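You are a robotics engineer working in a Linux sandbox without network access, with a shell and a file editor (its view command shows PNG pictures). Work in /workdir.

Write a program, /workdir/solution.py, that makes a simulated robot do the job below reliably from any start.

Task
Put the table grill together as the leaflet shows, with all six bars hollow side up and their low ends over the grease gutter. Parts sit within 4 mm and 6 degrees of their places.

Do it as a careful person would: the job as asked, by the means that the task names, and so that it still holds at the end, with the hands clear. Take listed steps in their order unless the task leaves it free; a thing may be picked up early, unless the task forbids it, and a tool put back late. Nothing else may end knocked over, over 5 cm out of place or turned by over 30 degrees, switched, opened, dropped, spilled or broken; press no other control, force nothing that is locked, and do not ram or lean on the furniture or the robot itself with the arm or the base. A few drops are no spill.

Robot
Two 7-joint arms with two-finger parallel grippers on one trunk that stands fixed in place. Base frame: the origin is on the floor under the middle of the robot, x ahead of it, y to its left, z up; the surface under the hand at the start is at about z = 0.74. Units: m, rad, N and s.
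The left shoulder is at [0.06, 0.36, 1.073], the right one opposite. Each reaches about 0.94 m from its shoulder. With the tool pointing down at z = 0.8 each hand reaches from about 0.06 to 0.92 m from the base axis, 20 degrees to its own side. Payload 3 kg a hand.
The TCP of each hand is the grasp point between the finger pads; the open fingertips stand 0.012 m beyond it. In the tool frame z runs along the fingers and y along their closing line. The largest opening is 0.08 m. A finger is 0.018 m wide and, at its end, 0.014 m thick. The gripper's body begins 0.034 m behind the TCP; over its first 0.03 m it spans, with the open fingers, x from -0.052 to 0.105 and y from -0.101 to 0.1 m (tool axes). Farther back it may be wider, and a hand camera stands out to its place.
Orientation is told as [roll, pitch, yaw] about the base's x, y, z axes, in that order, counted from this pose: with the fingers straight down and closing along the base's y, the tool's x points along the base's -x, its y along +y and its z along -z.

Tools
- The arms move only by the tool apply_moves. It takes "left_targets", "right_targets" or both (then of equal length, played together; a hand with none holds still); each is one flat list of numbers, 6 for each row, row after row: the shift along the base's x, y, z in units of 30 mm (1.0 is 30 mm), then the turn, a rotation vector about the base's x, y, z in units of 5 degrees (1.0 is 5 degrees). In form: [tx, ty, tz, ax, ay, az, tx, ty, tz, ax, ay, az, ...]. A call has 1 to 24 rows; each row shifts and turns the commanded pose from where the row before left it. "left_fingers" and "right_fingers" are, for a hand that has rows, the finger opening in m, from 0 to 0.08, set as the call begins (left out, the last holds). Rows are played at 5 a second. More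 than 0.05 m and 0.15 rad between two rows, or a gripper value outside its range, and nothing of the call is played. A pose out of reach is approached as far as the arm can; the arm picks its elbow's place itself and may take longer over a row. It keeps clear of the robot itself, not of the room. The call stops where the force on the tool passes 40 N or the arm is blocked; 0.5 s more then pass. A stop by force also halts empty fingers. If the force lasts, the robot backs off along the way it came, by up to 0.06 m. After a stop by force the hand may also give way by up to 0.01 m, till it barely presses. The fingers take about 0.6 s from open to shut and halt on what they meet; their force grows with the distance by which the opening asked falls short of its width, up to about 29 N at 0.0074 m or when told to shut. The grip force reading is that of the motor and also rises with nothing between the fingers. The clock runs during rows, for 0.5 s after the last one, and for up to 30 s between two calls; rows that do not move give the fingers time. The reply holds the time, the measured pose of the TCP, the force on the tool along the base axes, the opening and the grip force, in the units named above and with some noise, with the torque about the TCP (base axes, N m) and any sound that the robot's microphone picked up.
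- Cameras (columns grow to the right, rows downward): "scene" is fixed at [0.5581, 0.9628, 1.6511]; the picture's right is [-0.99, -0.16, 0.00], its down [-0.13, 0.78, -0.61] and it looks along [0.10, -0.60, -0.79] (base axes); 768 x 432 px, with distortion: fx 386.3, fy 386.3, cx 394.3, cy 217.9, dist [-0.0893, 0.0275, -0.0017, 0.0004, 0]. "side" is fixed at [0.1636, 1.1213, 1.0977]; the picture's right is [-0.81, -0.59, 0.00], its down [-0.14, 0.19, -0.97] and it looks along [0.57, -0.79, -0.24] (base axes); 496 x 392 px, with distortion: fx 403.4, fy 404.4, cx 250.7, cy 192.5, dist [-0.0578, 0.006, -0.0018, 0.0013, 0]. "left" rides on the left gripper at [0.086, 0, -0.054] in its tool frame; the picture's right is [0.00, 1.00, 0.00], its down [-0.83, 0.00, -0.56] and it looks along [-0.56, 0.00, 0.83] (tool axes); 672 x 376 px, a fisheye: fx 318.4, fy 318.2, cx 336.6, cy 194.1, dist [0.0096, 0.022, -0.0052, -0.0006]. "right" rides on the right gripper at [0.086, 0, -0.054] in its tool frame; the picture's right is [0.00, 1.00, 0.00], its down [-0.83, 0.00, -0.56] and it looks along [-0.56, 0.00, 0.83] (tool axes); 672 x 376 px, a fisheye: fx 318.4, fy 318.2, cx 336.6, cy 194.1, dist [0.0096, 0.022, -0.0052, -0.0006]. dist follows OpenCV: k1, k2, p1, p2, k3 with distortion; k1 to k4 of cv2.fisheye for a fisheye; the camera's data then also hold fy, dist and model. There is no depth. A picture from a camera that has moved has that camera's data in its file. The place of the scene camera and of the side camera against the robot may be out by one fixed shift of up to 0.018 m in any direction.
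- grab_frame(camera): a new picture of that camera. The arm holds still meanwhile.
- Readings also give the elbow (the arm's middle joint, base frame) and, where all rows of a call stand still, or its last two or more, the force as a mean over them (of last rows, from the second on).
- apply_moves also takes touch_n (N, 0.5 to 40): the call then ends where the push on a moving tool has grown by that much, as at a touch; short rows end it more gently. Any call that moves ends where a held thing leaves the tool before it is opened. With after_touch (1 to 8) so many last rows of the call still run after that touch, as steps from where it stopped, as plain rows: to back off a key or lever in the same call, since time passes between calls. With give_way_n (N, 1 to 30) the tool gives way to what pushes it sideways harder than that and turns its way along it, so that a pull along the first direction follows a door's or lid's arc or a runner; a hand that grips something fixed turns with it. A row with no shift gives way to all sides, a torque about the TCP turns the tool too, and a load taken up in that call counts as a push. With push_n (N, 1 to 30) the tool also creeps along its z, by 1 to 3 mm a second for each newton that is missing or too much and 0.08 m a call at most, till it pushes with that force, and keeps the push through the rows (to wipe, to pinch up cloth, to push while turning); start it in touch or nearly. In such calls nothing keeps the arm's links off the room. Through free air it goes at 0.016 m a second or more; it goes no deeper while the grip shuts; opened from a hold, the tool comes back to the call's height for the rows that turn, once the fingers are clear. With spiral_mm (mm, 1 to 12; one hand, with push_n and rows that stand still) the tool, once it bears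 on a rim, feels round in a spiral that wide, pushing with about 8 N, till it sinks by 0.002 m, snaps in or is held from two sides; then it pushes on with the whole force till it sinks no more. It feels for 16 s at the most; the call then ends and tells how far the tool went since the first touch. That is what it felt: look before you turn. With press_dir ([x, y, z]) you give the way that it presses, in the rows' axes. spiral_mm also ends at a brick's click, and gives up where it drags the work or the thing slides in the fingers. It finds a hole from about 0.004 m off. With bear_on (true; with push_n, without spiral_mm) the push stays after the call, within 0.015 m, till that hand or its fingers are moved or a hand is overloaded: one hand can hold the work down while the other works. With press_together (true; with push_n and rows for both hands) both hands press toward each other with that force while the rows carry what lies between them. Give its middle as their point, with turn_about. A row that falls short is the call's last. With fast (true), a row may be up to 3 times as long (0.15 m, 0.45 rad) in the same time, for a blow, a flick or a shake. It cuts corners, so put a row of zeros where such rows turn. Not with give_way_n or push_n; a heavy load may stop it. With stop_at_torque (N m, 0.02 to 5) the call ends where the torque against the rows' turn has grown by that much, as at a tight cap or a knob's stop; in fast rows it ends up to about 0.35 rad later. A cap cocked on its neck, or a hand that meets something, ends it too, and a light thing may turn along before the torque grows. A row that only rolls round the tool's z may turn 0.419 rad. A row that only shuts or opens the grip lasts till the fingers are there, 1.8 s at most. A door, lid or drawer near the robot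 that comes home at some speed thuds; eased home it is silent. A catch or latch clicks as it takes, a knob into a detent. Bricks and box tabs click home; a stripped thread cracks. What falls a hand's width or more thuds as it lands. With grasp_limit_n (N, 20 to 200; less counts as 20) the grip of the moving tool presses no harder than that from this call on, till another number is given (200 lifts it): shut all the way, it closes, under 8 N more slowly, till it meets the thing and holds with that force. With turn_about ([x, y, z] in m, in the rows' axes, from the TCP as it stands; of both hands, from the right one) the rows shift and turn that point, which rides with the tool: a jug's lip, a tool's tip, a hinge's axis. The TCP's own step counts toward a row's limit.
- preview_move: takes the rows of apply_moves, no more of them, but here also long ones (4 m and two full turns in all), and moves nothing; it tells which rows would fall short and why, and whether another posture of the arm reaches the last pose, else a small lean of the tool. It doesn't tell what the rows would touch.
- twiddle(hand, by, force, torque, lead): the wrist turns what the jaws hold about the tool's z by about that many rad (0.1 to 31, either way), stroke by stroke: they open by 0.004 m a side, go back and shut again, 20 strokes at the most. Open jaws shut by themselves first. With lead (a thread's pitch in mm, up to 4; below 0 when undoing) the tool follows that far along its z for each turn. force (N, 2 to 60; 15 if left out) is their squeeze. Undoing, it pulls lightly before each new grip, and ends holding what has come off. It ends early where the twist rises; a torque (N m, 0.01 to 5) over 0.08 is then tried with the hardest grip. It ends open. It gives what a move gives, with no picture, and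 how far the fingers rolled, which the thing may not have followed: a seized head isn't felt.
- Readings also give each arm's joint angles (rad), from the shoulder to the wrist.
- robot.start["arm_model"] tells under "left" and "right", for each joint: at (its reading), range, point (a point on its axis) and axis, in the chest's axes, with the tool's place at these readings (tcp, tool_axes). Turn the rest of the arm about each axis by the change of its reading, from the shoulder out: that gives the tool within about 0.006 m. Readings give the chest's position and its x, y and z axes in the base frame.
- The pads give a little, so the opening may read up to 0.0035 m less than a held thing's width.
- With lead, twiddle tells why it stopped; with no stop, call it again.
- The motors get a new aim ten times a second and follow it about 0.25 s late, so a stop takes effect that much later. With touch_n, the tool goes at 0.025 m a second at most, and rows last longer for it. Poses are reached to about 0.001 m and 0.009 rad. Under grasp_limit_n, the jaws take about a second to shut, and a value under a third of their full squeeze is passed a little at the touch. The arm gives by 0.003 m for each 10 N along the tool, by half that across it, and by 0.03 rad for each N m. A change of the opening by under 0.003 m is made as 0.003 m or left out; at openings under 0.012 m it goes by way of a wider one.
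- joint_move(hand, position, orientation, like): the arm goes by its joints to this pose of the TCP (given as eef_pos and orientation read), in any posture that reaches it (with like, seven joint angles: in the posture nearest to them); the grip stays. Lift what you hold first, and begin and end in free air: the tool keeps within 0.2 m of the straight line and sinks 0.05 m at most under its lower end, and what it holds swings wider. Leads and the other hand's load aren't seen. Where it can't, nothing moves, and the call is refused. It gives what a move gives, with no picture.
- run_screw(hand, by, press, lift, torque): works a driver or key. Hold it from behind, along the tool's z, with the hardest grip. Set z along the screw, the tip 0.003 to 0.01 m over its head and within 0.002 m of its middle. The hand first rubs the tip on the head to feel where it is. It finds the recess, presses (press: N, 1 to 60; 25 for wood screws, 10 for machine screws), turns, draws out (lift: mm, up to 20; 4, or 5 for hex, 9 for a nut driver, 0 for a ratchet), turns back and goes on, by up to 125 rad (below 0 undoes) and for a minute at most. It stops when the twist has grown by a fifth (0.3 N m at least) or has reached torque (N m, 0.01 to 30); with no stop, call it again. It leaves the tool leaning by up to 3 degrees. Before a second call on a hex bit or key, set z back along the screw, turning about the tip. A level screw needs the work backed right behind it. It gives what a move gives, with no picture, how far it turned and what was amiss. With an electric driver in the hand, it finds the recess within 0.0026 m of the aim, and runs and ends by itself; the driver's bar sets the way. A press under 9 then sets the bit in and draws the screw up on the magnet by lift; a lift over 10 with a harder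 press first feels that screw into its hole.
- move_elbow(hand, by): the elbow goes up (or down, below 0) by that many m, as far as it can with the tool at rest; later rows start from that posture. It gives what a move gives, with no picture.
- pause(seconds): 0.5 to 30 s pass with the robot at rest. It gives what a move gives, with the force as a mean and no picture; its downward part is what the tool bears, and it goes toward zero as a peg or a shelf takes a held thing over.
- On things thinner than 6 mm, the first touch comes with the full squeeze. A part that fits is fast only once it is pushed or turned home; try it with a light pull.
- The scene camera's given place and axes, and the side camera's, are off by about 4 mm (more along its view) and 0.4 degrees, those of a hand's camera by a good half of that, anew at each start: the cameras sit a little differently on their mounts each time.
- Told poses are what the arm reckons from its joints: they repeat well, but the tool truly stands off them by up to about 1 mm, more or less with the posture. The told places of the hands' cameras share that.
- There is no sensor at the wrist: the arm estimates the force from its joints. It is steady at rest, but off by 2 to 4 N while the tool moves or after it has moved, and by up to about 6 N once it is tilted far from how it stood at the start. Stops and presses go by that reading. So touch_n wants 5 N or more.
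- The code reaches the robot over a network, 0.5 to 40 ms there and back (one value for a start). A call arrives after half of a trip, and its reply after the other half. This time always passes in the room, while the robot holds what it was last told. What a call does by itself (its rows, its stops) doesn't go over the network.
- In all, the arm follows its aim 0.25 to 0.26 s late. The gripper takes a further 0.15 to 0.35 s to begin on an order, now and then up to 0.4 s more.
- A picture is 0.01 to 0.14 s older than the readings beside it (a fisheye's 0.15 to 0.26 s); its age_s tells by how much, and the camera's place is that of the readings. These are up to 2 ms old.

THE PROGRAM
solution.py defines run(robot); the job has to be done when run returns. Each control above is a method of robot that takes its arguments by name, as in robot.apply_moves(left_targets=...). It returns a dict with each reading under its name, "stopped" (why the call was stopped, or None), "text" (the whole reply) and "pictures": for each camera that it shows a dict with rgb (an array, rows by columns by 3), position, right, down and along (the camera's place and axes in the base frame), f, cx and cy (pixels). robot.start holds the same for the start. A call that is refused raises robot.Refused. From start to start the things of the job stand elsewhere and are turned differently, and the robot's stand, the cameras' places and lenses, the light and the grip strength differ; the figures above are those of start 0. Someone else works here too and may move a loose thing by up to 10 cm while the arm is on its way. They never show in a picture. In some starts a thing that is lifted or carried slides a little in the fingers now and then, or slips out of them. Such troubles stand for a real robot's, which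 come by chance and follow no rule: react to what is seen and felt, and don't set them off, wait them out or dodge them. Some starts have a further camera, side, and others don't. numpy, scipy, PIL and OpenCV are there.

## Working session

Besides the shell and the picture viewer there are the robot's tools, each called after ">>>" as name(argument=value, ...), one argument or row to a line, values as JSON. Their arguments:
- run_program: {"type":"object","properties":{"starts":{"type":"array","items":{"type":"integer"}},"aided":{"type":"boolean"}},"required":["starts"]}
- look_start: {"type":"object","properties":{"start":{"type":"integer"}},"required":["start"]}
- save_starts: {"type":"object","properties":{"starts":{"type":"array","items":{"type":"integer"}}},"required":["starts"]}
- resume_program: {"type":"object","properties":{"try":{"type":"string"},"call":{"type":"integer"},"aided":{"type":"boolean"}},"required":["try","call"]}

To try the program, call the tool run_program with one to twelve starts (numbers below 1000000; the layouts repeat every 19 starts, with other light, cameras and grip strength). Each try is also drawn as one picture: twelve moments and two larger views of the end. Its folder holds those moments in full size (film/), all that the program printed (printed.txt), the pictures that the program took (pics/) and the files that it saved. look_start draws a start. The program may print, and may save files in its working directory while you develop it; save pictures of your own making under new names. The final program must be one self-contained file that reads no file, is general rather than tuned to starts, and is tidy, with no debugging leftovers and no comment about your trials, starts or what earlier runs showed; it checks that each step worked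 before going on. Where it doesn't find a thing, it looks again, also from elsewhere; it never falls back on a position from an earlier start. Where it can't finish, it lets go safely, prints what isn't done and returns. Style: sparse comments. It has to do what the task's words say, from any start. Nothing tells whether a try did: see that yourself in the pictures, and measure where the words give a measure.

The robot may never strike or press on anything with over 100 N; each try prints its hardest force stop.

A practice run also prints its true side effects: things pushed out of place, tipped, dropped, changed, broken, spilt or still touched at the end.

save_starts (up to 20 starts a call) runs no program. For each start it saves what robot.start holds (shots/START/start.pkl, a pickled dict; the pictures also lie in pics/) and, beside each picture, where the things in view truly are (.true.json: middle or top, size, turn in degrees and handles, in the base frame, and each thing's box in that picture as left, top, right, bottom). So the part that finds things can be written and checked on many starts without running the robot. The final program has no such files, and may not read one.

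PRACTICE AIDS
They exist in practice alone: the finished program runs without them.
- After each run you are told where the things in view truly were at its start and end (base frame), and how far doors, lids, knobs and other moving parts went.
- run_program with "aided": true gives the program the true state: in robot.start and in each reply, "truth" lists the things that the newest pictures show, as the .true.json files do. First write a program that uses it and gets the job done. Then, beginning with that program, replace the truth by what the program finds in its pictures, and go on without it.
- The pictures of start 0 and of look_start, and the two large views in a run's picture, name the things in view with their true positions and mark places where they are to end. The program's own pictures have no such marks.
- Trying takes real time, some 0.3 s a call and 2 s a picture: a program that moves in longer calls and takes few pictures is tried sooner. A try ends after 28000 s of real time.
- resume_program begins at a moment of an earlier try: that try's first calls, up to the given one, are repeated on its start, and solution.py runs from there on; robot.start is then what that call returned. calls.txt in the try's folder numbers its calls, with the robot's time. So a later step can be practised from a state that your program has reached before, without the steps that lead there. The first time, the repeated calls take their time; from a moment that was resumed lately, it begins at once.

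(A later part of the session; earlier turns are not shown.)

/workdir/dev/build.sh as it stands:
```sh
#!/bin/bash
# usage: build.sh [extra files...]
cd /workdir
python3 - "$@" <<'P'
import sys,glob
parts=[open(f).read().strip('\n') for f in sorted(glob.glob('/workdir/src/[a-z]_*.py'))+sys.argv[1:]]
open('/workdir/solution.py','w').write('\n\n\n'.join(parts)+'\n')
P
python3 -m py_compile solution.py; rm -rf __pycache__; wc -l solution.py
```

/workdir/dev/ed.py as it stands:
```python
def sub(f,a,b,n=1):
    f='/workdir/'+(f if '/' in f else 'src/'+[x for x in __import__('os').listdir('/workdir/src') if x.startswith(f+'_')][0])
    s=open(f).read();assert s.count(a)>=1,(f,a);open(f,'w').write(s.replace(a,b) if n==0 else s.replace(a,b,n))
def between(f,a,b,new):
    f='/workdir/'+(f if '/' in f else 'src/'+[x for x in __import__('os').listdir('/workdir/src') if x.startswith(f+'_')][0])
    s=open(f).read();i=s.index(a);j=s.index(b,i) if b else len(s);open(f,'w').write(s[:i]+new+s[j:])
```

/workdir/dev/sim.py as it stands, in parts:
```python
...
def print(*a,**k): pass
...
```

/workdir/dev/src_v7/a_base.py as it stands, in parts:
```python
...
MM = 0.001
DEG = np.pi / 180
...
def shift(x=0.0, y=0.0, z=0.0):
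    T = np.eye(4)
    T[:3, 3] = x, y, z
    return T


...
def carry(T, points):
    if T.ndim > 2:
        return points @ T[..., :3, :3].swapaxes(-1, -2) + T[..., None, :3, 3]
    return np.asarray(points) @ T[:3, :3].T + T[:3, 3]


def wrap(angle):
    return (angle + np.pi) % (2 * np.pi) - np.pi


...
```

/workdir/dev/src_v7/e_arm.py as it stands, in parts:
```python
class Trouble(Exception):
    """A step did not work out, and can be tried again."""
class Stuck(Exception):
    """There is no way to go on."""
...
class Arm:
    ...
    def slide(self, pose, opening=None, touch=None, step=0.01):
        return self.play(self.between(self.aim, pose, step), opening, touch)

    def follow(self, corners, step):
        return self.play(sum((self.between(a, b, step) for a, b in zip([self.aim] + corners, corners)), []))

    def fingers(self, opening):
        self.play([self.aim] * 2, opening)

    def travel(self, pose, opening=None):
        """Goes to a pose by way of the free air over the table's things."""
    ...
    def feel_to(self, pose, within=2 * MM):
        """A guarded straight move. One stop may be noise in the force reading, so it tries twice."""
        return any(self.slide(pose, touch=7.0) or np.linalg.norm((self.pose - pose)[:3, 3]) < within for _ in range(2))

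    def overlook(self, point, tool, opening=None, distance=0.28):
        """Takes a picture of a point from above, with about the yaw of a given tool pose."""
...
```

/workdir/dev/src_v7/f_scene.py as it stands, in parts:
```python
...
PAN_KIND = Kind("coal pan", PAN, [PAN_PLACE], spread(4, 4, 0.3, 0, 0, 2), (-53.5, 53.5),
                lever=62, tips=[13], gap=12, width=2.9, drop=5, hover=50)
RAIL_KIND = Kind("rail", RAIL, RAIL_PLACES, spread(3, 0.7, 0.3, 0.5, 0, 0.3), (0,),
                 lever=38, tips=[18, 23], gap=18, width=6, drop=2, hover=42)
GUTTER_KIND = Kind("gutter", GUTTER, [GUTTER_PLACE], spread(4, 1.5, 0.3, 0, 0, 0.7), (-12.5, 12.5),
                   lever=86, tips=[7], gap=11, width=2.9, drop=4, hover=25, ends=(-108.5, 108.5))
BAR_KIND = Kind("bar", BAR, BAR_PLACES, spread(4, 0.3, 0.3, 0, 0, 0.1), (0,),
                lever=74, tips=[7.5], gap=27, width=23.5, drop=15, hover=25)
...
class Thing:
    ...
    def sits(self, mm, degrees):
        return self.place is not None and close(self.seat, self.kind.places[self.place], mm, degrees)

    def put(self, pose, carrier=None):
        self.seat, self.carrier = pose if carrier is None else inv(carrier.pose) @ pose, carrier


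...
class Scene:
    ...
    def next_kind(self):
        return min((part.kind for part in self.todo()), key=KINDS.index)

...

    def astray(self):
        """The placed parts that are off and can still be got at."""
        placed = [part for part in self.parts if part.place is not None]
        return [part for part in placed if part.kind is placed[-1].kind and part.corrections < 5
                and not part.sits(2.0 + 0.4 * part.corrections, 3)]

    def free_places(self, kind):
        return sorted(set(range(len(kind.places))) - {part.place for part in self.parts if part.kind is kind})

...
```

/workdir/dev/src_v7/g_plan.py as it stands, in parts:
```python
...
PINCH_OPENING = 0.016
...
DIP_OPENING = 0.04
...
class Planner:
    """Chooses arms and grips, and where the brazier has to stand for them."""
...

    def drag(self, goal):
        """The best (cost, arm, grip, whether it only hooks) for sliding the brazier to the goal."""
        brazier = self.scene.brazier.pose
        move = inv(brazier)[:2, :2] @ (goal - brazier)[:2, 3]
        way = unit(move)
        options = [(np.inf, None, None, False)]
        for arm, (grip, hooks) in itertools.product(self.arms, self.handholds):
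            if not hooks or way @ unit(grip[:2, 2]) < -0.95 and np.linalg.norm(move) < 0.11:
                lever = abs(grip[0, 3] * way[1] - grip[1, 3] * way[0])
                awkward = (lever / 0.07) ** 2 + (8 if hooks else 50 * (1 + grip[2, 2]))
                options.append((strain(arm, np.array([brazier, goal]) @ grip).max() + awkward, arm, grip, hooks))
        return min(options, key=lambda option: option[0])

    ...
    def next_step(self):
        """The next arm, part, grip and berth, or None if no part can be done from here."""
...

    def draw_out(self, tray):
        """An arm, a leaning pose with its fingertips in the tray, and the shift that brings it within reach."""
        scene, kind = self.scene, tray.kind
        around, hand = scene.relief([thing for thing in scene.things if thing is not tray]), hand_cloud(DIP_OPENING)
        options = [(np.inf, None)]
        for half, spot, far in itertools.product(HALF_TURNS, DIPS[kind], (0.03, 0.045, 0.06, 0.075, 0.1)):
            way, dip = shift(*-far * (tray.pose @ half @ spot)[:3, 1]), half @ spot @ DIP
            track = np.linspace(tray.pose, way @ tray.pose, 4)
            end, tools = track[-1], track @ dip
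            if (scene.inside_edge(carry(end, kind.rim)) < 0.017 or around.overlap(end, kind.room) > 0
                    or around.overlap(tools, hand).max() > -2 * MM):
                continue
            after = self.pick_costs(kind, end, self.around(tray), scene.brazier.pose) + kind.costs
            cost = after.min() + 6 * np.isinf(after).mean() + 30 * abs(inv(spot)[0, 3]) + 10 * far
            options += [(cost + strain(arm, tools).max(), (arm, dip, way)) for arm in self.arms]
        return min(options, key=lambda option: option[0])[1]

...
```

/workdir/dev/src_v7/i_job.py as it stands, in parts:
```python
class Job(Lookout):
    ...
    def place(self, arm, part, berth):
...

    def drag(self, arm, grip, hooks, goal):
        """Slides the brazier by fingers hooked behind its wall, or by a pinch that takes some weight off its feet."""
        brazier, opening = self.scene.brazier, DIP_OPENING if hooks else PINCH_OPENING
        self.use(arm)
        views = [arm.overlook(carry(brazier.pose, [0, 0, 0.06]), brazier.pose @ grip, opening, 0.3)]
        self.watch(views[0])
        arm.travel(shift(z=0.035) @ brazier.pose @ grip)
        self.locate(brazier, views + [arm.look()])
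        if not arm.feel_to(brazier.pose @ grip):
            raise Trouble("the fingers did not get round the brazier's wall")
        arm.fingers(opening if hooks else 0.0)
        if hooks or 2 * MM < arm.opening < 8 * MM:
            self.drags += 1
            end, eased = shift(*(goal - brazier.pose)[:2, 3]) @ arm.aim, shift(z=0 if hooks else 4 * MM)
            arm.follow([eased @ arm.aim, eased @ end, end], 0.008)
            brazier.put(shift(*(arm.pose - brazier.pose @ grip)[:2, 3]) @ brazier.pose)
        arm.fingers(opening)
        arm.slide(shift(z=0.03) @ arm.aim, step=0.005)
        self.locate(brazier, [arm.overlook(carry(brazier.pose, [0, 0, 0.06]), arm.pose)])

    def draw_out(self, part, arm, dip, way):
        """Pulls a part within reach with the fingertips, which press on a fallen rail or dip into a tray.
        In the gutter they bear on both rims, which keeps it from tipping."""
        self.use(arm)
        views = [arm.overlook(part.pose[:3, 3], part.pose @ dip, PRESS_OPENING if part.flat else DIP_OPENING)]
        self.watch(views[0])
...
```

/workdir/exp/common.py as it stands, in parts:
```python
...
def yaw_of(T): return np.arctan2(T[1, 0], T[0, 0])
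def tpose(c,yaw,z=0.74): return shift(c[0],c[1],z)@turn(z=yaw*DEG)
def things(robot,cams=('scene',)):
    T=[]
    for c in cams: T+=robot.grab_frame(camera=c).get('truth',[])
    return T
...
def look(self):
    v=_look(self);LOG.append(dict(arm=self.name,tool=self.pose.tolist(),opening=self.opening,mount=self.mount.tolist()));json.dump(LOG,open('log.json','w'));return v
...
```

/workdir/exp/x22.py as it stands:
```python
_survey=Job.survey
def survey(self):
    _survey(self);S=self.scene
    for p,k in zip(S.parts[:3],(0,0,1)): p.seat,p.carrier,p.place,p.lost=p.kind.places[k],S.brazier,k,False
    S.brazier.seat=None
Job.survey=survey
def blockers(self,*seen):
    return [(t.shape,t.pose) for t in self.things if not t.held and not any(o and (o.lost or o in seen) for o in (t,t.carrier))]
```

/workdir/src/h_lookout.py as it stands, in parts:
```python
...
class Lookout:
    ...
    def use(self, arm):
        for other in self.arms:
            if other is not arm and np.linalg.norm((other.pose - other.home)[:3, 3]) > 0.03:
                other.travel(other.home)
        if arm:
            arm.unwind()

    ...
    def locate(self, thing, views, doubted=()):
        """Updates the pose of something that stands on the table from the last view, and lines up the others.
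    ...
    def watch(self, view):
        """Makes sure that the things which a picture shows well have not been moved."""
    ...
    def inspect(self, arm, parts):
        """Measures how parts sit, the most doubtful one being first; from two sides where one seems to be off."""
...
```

```bash
cd /workdir/dev && python3 - <<'P'
from ed import *
between('f','    def astray(self):','    def free_places','''    def uppermost(self):
        """The placed parts that can still be got at."""
        placed = [part for part in self.parts if part.place is not None]
        return [part for part in placed if part.kind is placed[-1].kind]

    def astray(self):
        return [part for part in self.uppermost()
                if part.corrections < 5 and not part.sits(2.0 + 0.4 * part.corrections, 3)]

''')
between('i','    def drag(self','    def draw_out','''    def drag(self, arm, grip, hooks, goal):
        """Slides the brazier by fingers hooked behind its wall, or by a pinch that takes some weight off its feet.
        With parts in it, it has to go slowly, or it shakes them out of place."""
        brazier, load = self.scene.brazier, self.scene.uppermost()
        opening = DIP_OPENING if hooks else PINCH_OPENING
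        self.use(arm)
        views = [arm.overlook(carry(brazier.pose, [0, 0, 0.06]), brazier.pose @ grip, opening, 0.3)]
        self.watch(views[0])
        arm.travel(shift(z=0.035) @ brazier.pose @ grip)
        self.locate(brazier, views + [arm.look()])
        if not arm.feel_to(brazier.pose @ grip):
            raise Trouble("the fingers did not get round the brazier's wall")
        arm.fingers(opening if hooks else 0.0)
        if hooks or 2 * MM < arm.opening < 8 * MM:
            self.drags += 1
            end, eased = shift(*(goal - brazier.pose)[:2, 3]) @ arm.aim, shift(z=0 if hooks else 4 * MM)
            arm.follow([eased @ arm.aim, eased @ end, end], 0.001 if load else 0.008)
            brazier.put(shift(*(arm.pose - brazier.pose @ grip)[:2, 3]) @ brazier.pose)
        arm.fingers(opening)
        arm.slide(shift(z=0.03) @ arm.aim, step=0.005)
        self.locate(brazier, [arm.overlook(carry(brazier.pose, [0, 0, 0.06]), arm.pose)])
        if load:
            self.inspect(arm, load)

''')
P
cd .. && dev/build.sh exp/common.py exp/trace.py exp/fresh.py exp/x22.py
```

```text
1855 solution.py
```

>>> resume_program(
  try="071_start376",
  call=102,
)

```text
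start 376: the program ran to its end; ended at 713 s after 243 calls; force stops 0; side effects: none; picture: runs/077_start376/film.png
truly, at the start (base frame, m): table brazier middle [0.768, 0.149, 0.789], turned -179.0 degrees; coal pan middle [0.715, 0.683, 0.754], turned -110.0 degrees; grease gutter middle [0.665, 0.321, 0.75], turned -168.0 degrees; notched rail middle [0.666, 0.49, 0.771], turned 1.0 degrees; notched rail middle [0.667, 0.44, 0.771], turned 1.0 degrees; grill bar middle [0.731, -0.021, 0.769], turned -71.0 degrees; grill bar middle [0.744, -0.059, 0.769], turned -71.0 degrees; grill bar middle [0.757, -0.096, 0.769], turned -71.0 degrees; grill bar middle [0.77, -0.134, 0.769], turned -71.0 degrees; grill bar middle [0.783, -0.172, 0.769], turned -71.0 degrees; grill bar middle [0.796, -0.21, 0.769], turned -71.0 degrees; slotted block middle [0.667, 0.465, 0.752], turned -89.0 degrees; notched block middle [0.763, -0.115, 0.754], turned -71.0 degrees
truly, at the end (base frame, m): table brazier middle [0.652, 0.181, 0.789], turned -178.0 degrees; coal pan middle [0.654, 0.163, 0.778], turned -179.0 degrees; grease gutter middle [0.65, 0.263, 0.808], turned 1.0 degrees; notched rail middle [0.655, 0.104, 0.831], turned 2.0 degrees; notched rail middle [0.65, 0.224, 0.823], turned 2.0 degrees; grill bar middle [0.742, 0.179, 0.846], turned -178.0 degrees; grill bar middle [0.706, 0.178, 0.846], turned -178.0 degrees; grill bar middle [0.634, 0.174, 0.846], turned 2.0 degrees; grill bar middle [0.598, 0.174, 0.846], turned 2.0 degrees; grill bar middle [0.562, 0.173, 0.846], turned 2.0 degrees; grill bar middle [0.67, 0.175, 0.846], turned 2.0 degrees; slotted block middle [0.667, 0.464, 0.752], turned -89.0 degrees
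The grill is put together.
real 485 cpu 45
```

```bash
cd /workdir && cat > exp/x25.py <<'P'
Planner.DRAG=60
_pick=Job.pick
def pick(self,arm,part,grip,goal):
    if part.kind is BAR_KIND: raise Stuck('enough')
    _pick(self,arm,part,grip,goal)
Job.pick=pick
P
dev/build.sh exp/common.py exp/trace.py exp/fresh.py exp/x22.py exp/x25.py
```

```text
1863 solution.py
```

>>> resume_program(
  try="071_start376",
  call=102,
)

```text
start 376: the program ran to its end; ended at 480 s after 112 calls; force stops 0; side effects: none; picture: runs/078_start376/film.png
truly, at the start (base frame, m): table brazier middle [0.768, 0.149, 0.789], turned -179.0 degrees; coal pan middle [0.715, 0.683, 0.754], turned -110.0 degrees; grease gutter middle [0.665, 0.321, 0.75], turned -168.0 degrees; notched rail middle [0.666, 0.49, 0.771], turned 1.0 degrees; notched rail middle [0.667, 0.44, 0.771], turned 1.0 degrees; grill bar middle [0.731, -0.021, 0.769], turned -71.0 degrees; grill bar middle [0.744, -0.059, 0.769], turned -71.0 degrees; grill bar middle [0.757, -0.096, 0.769], turned -71.0 degrees; grill bar middle [0.77, -0.134, 0.769], turned -71.0 degrees; grill bar middle [0.783, -0.172, 0.769], turned -71.0 degrees; grill bar middle [0.796, -0.21, 0.769], turned -71.0 degrees; slotted block middle [0.667, 0.465, 0.752], turned -89.0 degrees; notched block middle [0.763, -0.115, 0.754], turned -71.0 degrees
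truly, at the end (base frame, m): table brazier middle [0.652, 0.181, 0.789], turned -178.0 degrees; coal pan middle [0.654, 0.163, 0.778], turned -179.0 degrees; grease gutter middle [0.649, 0.264, 0.808], turned -178.0 degrees; notched rail middle [0.654, 0.104, 0.831], turned 2.0 degrees; notched rail middle [0.65, 0.224, 0.823], turned 2.0 degrees; grill bar middle [0.731, -0.021, 0.769], turned -71.0 degrees; grill bar middle [0.744, -0.059, 0.769], turned -71.0 degrees; grill bar middle [0.757, -0.096, 0.769], turned -71.0 degrees; grill bar middle [0.77, -0.134, 0.769], turned -71.0 degrees; grill bar middle [0.783, -0.172, 0.769], turned -71.0 degrees; grill bar middle [0.796, -0.21, 0.769], turned -71.0 degrees; slotted block middle [0.667, 0.464, 0.752], turned -89.0 degrees
Stopping: enough.
Not in place: 6 x bar
real 279 cpu 31
```

```bash
cd /workdir && awk '/^arrange/{f=1} f' runs/078_start376/trace.txt | cut -c1-170 | grep -v "rail stand" | head -70
```

```text
arrange  call 26 t 58 cpu 17 q [ 0.2  0.7 -0.1  1.2  0.1  1.4  0.1] [ 0.2 -0.5 -0.7  2.5 -0.4  1.1 -0.2]
drag right [116.   0.  90.] [127.3 127.3   0. ] False [668.6 111.3 740.1] [  -0.    -0.  -178.6] call 26 t 61 cpu 20 q [ 0.2  0.7 -0.1  1.2  0.1  1.4  0.1] [ 0.2 -0.5 -0.
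       play 28 right ok None miss [ 0.7  0.4 -0.1] [-0.  -0.  -0.3] F [-1.9 -2.3 -0.9] w 16.0
     fit brazier+ v [12] d [-0.3 -0.5 -0.1] [ 0.  -0.  -0.2] sup 0.81 n 652 m 1.70
     fit gutter+ v [12] d [-0.  0.  0.] [ 0.  0. -0.] sup 0.00 n 0 m 0.00
       play 31 right ok 7.0 miss [ 0.5  0.8 -0.1] [ 0.1  0.1 -0.1] F [-0.8  0.   2. ] w 16.0
     fit brazier+ v [13] d [ 0.4  0.3 -0.1] [ 0. -0.  0.] sup 0.89 n 391 m 1.82
       play 33 right ok 7.0 miss [0.4 0.9 0.1] [ 0.1  0.1 -0.1] F [-1.7  0.6  1. ] w 16.0
       play 34 right ok None miss [ 0.4 -0.1 -0.3] [-0.   0.1 -0.1] F [-1.4  1.   0.7] w 4.0
       play 39 right ok None miss [ 1.1 -0.2 -1.3] [-0.   0.1 -0.3] F [ 2.8 -1.9  0.4] w 4.0
       play 40 right ok None miss [ 0.7 -0.1 -0.9] [-0.   0.  -0.2] F [-0.2  0.7 -0.3] w 16.0
       play 41 right ok None miss [-0.2  1.9  0.7] [-0.   0.  -0.1] F [-0.6  1.7 -1.5] w 16.0
       play 42 right ok None miss [-0.2  2.  -0.2] [ 0.1 -0.4  0.3] F [-1.5  1.3  2. ] w 16.0
     fit brazier+ v [14] d [-1.5 -2.1 -1.1] [0.  0.  0.5] sup 0.89 n 715 m 1.78
inspect right ['rail', 'rail'] call 43 t 123 cpu 22 q [-0.1 -0.4 -0.4  2.5 -0.2  1.  -0.4] [ 0.9  0.8 -0.4  1.1  0.2  1.4 -1. ]
       play 44 right ok None miss [0.3 1.3 0.7] [ 0.1 -0.4  0. ] F [-1.9  0.6  1.3] w 16.0
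     fit brazier+ v [15] d [ 0.   0.7 -0.7] [-0.   0.   0.1] sup 0.91 n 593 m 1.81
     fit rail v [15] d [ 1.1 -0.7  0.1] [-0.  -0.  -0.1] sup 0.87 n 204 m 1.76
     fit rail v [15] d [0.3 0.3 0. ] [ 0.1 -0.  -0.1] sup 0.95 n 200 m 1.88
  => error rail 0 [ 1.1 -0.7  0.1] [-0.  -0.  -0.1]
  => error rail 1 [0.3 0.3 0. ] [ 0.1 -0.  -0.1]
arrange  call 45 t 125 cpu 23 q [-0.1 -0.4 -0.4  2.5 -0.2  1.  -0.4] [ 0.9  0.8 -0.4  1.   0.2  1.4 -1. ]
pick left gutter [62.1 12.5 19.8] [-179.3    0.    15.7] berth(None None [766.4 360.4 740. ] [  0.   0. 180.]) call 45 t 128 cpu 25 q [-0.1 -0.4 -0.4  2.5 -0.2  1.  -0.4]
       play 48 left ok None miss [ 0.9  0.9 -1.5] [ 0.1  0.1 -0. ] F [-0.3  0.7 -0.8] w 10.7
     fit gutter+ v [16] d [0.5 0.6 0.5] [-0.  0.  0.] sup 0.94 n 190 m 1.72
       play 51 left ok 7.0 miss [-0.1 -0.   0.2] [0.  0.1 0.2] F [-0.4  0.8  1.1] w 10.7
     fit gutter+ v [17] d [ 0.8 -0.1  0.2] [-0.  -0.  -0.4] sup 0.94 n 96 m 1.92
       play 54 left ok 7.0 miss [-0.4  0.1 -0.2] [0.  0.1 0.3] F [2.6 0.5 1.4] w 10.7
       play 55 left ok None miss [-0.3  0.1 -0.2] [0.  0.1 0.2] F [1.9 0.9 1. ] w 2.6
place left gutter berth(None None [766.4 360.4 740. ] [  0.   0. 180.]) call 56 t 148 cpu 25 q [ 0.   1.1  0.1  1.  -0.   1.2 -2.9] [ 0.4 -0.6 -0.8  2.5 -0.5  1.1 -0.1]
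       play 58 left ok None miss [-1.5 -1.1  0.2] [0.  0.3 0.2] F [ 1.7 -0.4 -1.8] w 2.6
     fit gutter v [18] d [-1.6 -0.2  0.9] [-0.2  0.4 -0.1] sup 0.95 n 53 m 1.85
     fit gutter v [18] d [-1.8 -0.2  2.9] [-0.3  1.4 -0. ] sup 0.95 n 53 m 1.85
       play 61 left ok 7.0 miss [-0.4 -0.8  0.9] [ 0.2 -0.1 -0.1] F [-0.4  1.5 -0.5] w 2.6
     fit gutter v [19] d [-0.  -0.   0.3] [-0.1  0.2 -0. ] sup 0.97 n 54 m 1.93
     fit gutter v [19] d [-0.1  0.1  1.1] [ 0.1  0.6 -0. ] sup 0.97 n 53 m 1.93
       play 64 left ok 7.0 miss [-0.7  0.1 -0.5] [-0.  -0.5 -0.1] F [ 1.5 -0.3  2.4] w 2.6
     fit gutter v [20] d [ 1.8  0.  -0.9] [-0.1 -0.9  0.1] sup 0.99 n 54 m 1.97
     fit gutter v [20] d [ 2.9  0.1 -2.5] [ 0.  -2.1  0.1] sup 0.98 n 54 m 1.95
let_go left gutter berth(None None [766.4 360.4 740. ] [  0.   0. 180.]) call 65 t 171 cpu 26 q [ 0.3  0.8 -0.3  1.9  0.5  0.4 -0.3] [ 0.4 -0.6 -0.8  2.5 -0.5  1.1 -0.1]
       play 66 left ok None miss [-0.2 -0.   0.5] [-0.1  0.3 -0. ] F [ 0.5  0.7 -1. ] w 10.7
arrange  call 67 t 174 cpu 26 q [ 0.4  0.7 -0.3  1.9  0.5  0.4 -0.3] [ 0.4 -0.6 -0.8  2.5 -0.5  1.1 -0.1]
drag left [ 18.3 -59.8  94. ] [-179.9    0.1   -0. ] False [650.  171.3 739.3] [   0.     0.  -178.2] call 67 t 176 cpu 28 q [ 0.4  0.7 -0.3  1.9  0.5  0.4 -0.3] [ 0.4 -0
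       play 68 left ok None miss [-0.2  0.4  0.6] [ 0.1 -0.3  0.1] F [0.8 1.3 0.5] w 15.6
     fit brazier+ v [21] d [ 0.7 -0.4  0.5] [-0.  0. -0.] sup 0.87 n 670 m 1.73
     fit bar stand+ v [21] d [ 1.  -0.6 -0. ] [-0.  -0.   0.1] sup 0.96 n 486 m 1.95
     fit gutter+ v [21] d [ 0.3  0.7 -0.2] [ 0.  -0.   0.4] sup 0.83 n 204 m 1.80
       play 71 left ok 7.0 miss [-0.2  0.2  0.1] [-0.2 -0.   0.1] F [0.7 0.8 0.8] w 15.6
     fit brazier+ v [22] d [-1.2  0.5  0.3] [-0.  -0.  -0.1] sup 0.86 n 418 m 1.62
       play 73 left ok 7.0 miss [ 0.  -0.   0.9] [-0.2  0.  -0. ] F [0.3 0.5 0.1] w 15.6
       play 74 left ok None miss [ 0.   0.3 -0.7] [-0.1  0.  -0. ] F [0.1 1.8 0.8] w 6.0
       play 78 left ok None miss [-2.3 -6.7 -1. ] [0.1 0.  0.2] F [ 3.  -7.  -2.8] w 6.0
       play 79 left ok None miss [-0.2 -0.1  0.4] [ 0.1 -0.  -0.1] F [-0.2  1.3 -0.8] w 16.0
       play 80 left ok None miss [0.9 4.6 1. ] [ 0.  -0.  -0.1] F [-1.  -0.1 -1.7] w 16.0
     fit brazier+ v [23] d [0.1 0.8 1.6] [ 0.  -0.  -0.1] sup 0.85 n 646 m 1.65
inspect left ['rail', 'rail'] call 82 t 230 cpu 29 q [ 0.6  0.5 -0.4  1.5  0.3  1.4  0.2] [ 0.4 -0.6 -0.8  2.5 -0.5  1.1 -0.1]
     fit brazier+ v [24] d [0.6 0.2 1. ] [ 0.  -0.  -0.1] sup 0.86 n 558 m 1.66
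     fit rail v [24] d [-2.1  0.6  0. ] [-0.   0.   0.2] sup 0.96 n 161 m 1.84
     fit rail v [24] d [ 0.2 -0.6 -0. ] [-0.   0.   0.1] sup 0.99 n 167 m 1.97
  => error rail 0 [-1.  -0.   0.1] [-0.1  0.   0. ]
  => error rail 1 [ 0.5 -0.3 -0. ] [ 0. -0. -0.]
arrange  call 84 t 231 cpu 29 q [ 0.6  0.5 -0.4  1.5  0.3  1.4  0.2] [ 0.4 -0.6 -0.8  2.5 -0.5  1.1 -0.1]
pick left gutter [-36.   12.5  19. ] [  0. 180.   0.] berth(brazier 0 [  0.  -99.5  58. ] [  0.   0. 180.]) call 84 t 232 cpu 29 q [ 0.6  0.5 -0.4  1.5  0.3  1.4  0.2] [ 
       play 86 left ok None miss [-0.7  0.9 -0.9] [ 0.   0.  -0.1] F [ 0.5  1.  -1.4] w 11.1
     fit gutter+ v [25] d [-0.1 -0.7  0.3] [-0.  -0.  -0.3] sup 1.00 n 190 m 1.99
       play 89 left ok 7.0 miss [-0.8  0.8 -0.6] [-0.2 -0.   0. ] F [1.1 0.7 0.4] w 11.1
     fit gutter+ v [26] d [ 0.4 -1.1 -0.1] [ 0. -0.  0.] sup 0.92 n 110 m 1.90
       play 92 left ok 7.0 miss [-0.5  0.6 -0.3] [0.2 0.3 0.1] F [1.6 0.6 0.2] w 11.1
       play 93 left ok None miss [-0.1  0.1 -0.1] [-0.2  0.   0. ] F [-0.6  0.8  0.1] w 2.6
place left gutter berth(brazier 0 [  0.  -99.5  58. ] [  0.   0. 180.]) call 94 t 248 cpu 30 q [-0.   1.   0.1  1.3 -0.1  0.9 -3.1] [ 0.4 -0.6 -0.8  2.5 -0.5  1.1 -0.1]
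```

```bash
cd /workdir && cat dev/grade2.py && cat > exp/grade.py <<'P'
_finish=Job.finish
def finish(self):
    _finish(self)
    T=[]
    for t in things(self.robot,('scene','left','right')):
        if not any(o['name']==t['name'] and o['centre']==t['centre'] for o in T): T.append(t)
    if not T: return
    b=[t for t in T if 'brazier' in t['name']][0];out=[]
    B=self.scene.brazier.pose;yaw=yaw_of(B) if abs(wrap(yaw_of(B)-b['yaw']*DEG))<1*DEG else b['yaw']*DEG
    B=tpose(b['centre'],yaw/DEG)@shift(y=0.018)
    for k in (PAN_KIND,RAIL_KIND,GUTTER_KIND,BAR_KIND):
        e=[min(np.linalg.norm(carry(B@p,[0,0,k.top/2])-t['centre']) for p in k.places)/MM for t in T if k.name.split()[-1] in t['name'] and 'block' not in t['name']]
        out.append('%s %dx %.1f'%(k.name[:4],len(e),max(e or [-1])))
    print('GRADE',*out)
Job.finish=finish
P
cat > exp/short.py <<'P'
_advance=Job.advance
def advance(self):
    if self.scene.next_kind() is BAR_KIND and self.arranged and Planner(self.scene,self.arms).next_step(): raise Stuck('enough')
    _advance(self)
Job.advance=advance
P
dev/build.sh exp/common.py exp/trace.py exp/grade.py exp/short.py
```

```text
"""grade2.py FILE: lines 'start: brazier x y yaw | pan x y z yaw | gutter ... | rails ... | bars ...' in mm, degrees"""
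import sys,numpy as np
for line in open(sys.argv[1]):
    if not line.strip(): continue
    s,rest=line.split(':');G=[np.array(g.split(),float) for g in rest.split('|')]
    b=G[0];pan,gut,rails,bars=(g.reshape(-1,4) for g in G[1:])
    # the yaw is told to 1 degree only: take the value within that rounding which the rails and bars agree with
    def errs(yaw):
        a=np.radians(yaw);R=np.array([[np.cos(a),np.sin(a)],[-np.sin(a),np.cos(a)]])
        loc=lambda t:np.r_[R@(t[:2]-b[:2])-[0,18],t[2]]
        E={'pan':[loc(pan[0])-[0,0,778]],'gut':[loc(gut[0])-[0,-99.5,808]],'rail':[loc(t)-([0,60,831] if loc(t)[1]>0 else [0,-60,823]) for t in rails]}
        E['bar']=[v-[x,-12,846] for v,x in zip(sorted((loc(t) for t in bars),key=lambda v:v[0]),np.linspace(-90,90,6))]
        return E
    worst=lambda E:max(np.linalg.norm(e) for v in E.values() for e in v)
    E=errs(b[2]);W=[worst(errs(b[2]+d)) for d in np.linspace(-.5,.5,11)]
    yaws=np.r_[pan[:,3],gut[:,3],rails[:,3],bars[:,3]];dy=np.abs((yaws-b[2]+90)%180-90).max()
    print(s,'n',len(rails),len(bars),'worst %.1f mm (%.1f-%.1f)'%(worst(E),min(W),max(W)),'yaw %.0f'%dy,{k:round(float(max(np.linalg.norm(e) for e in v)),1) for k,v in E.items()})
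1860 solution.py
```

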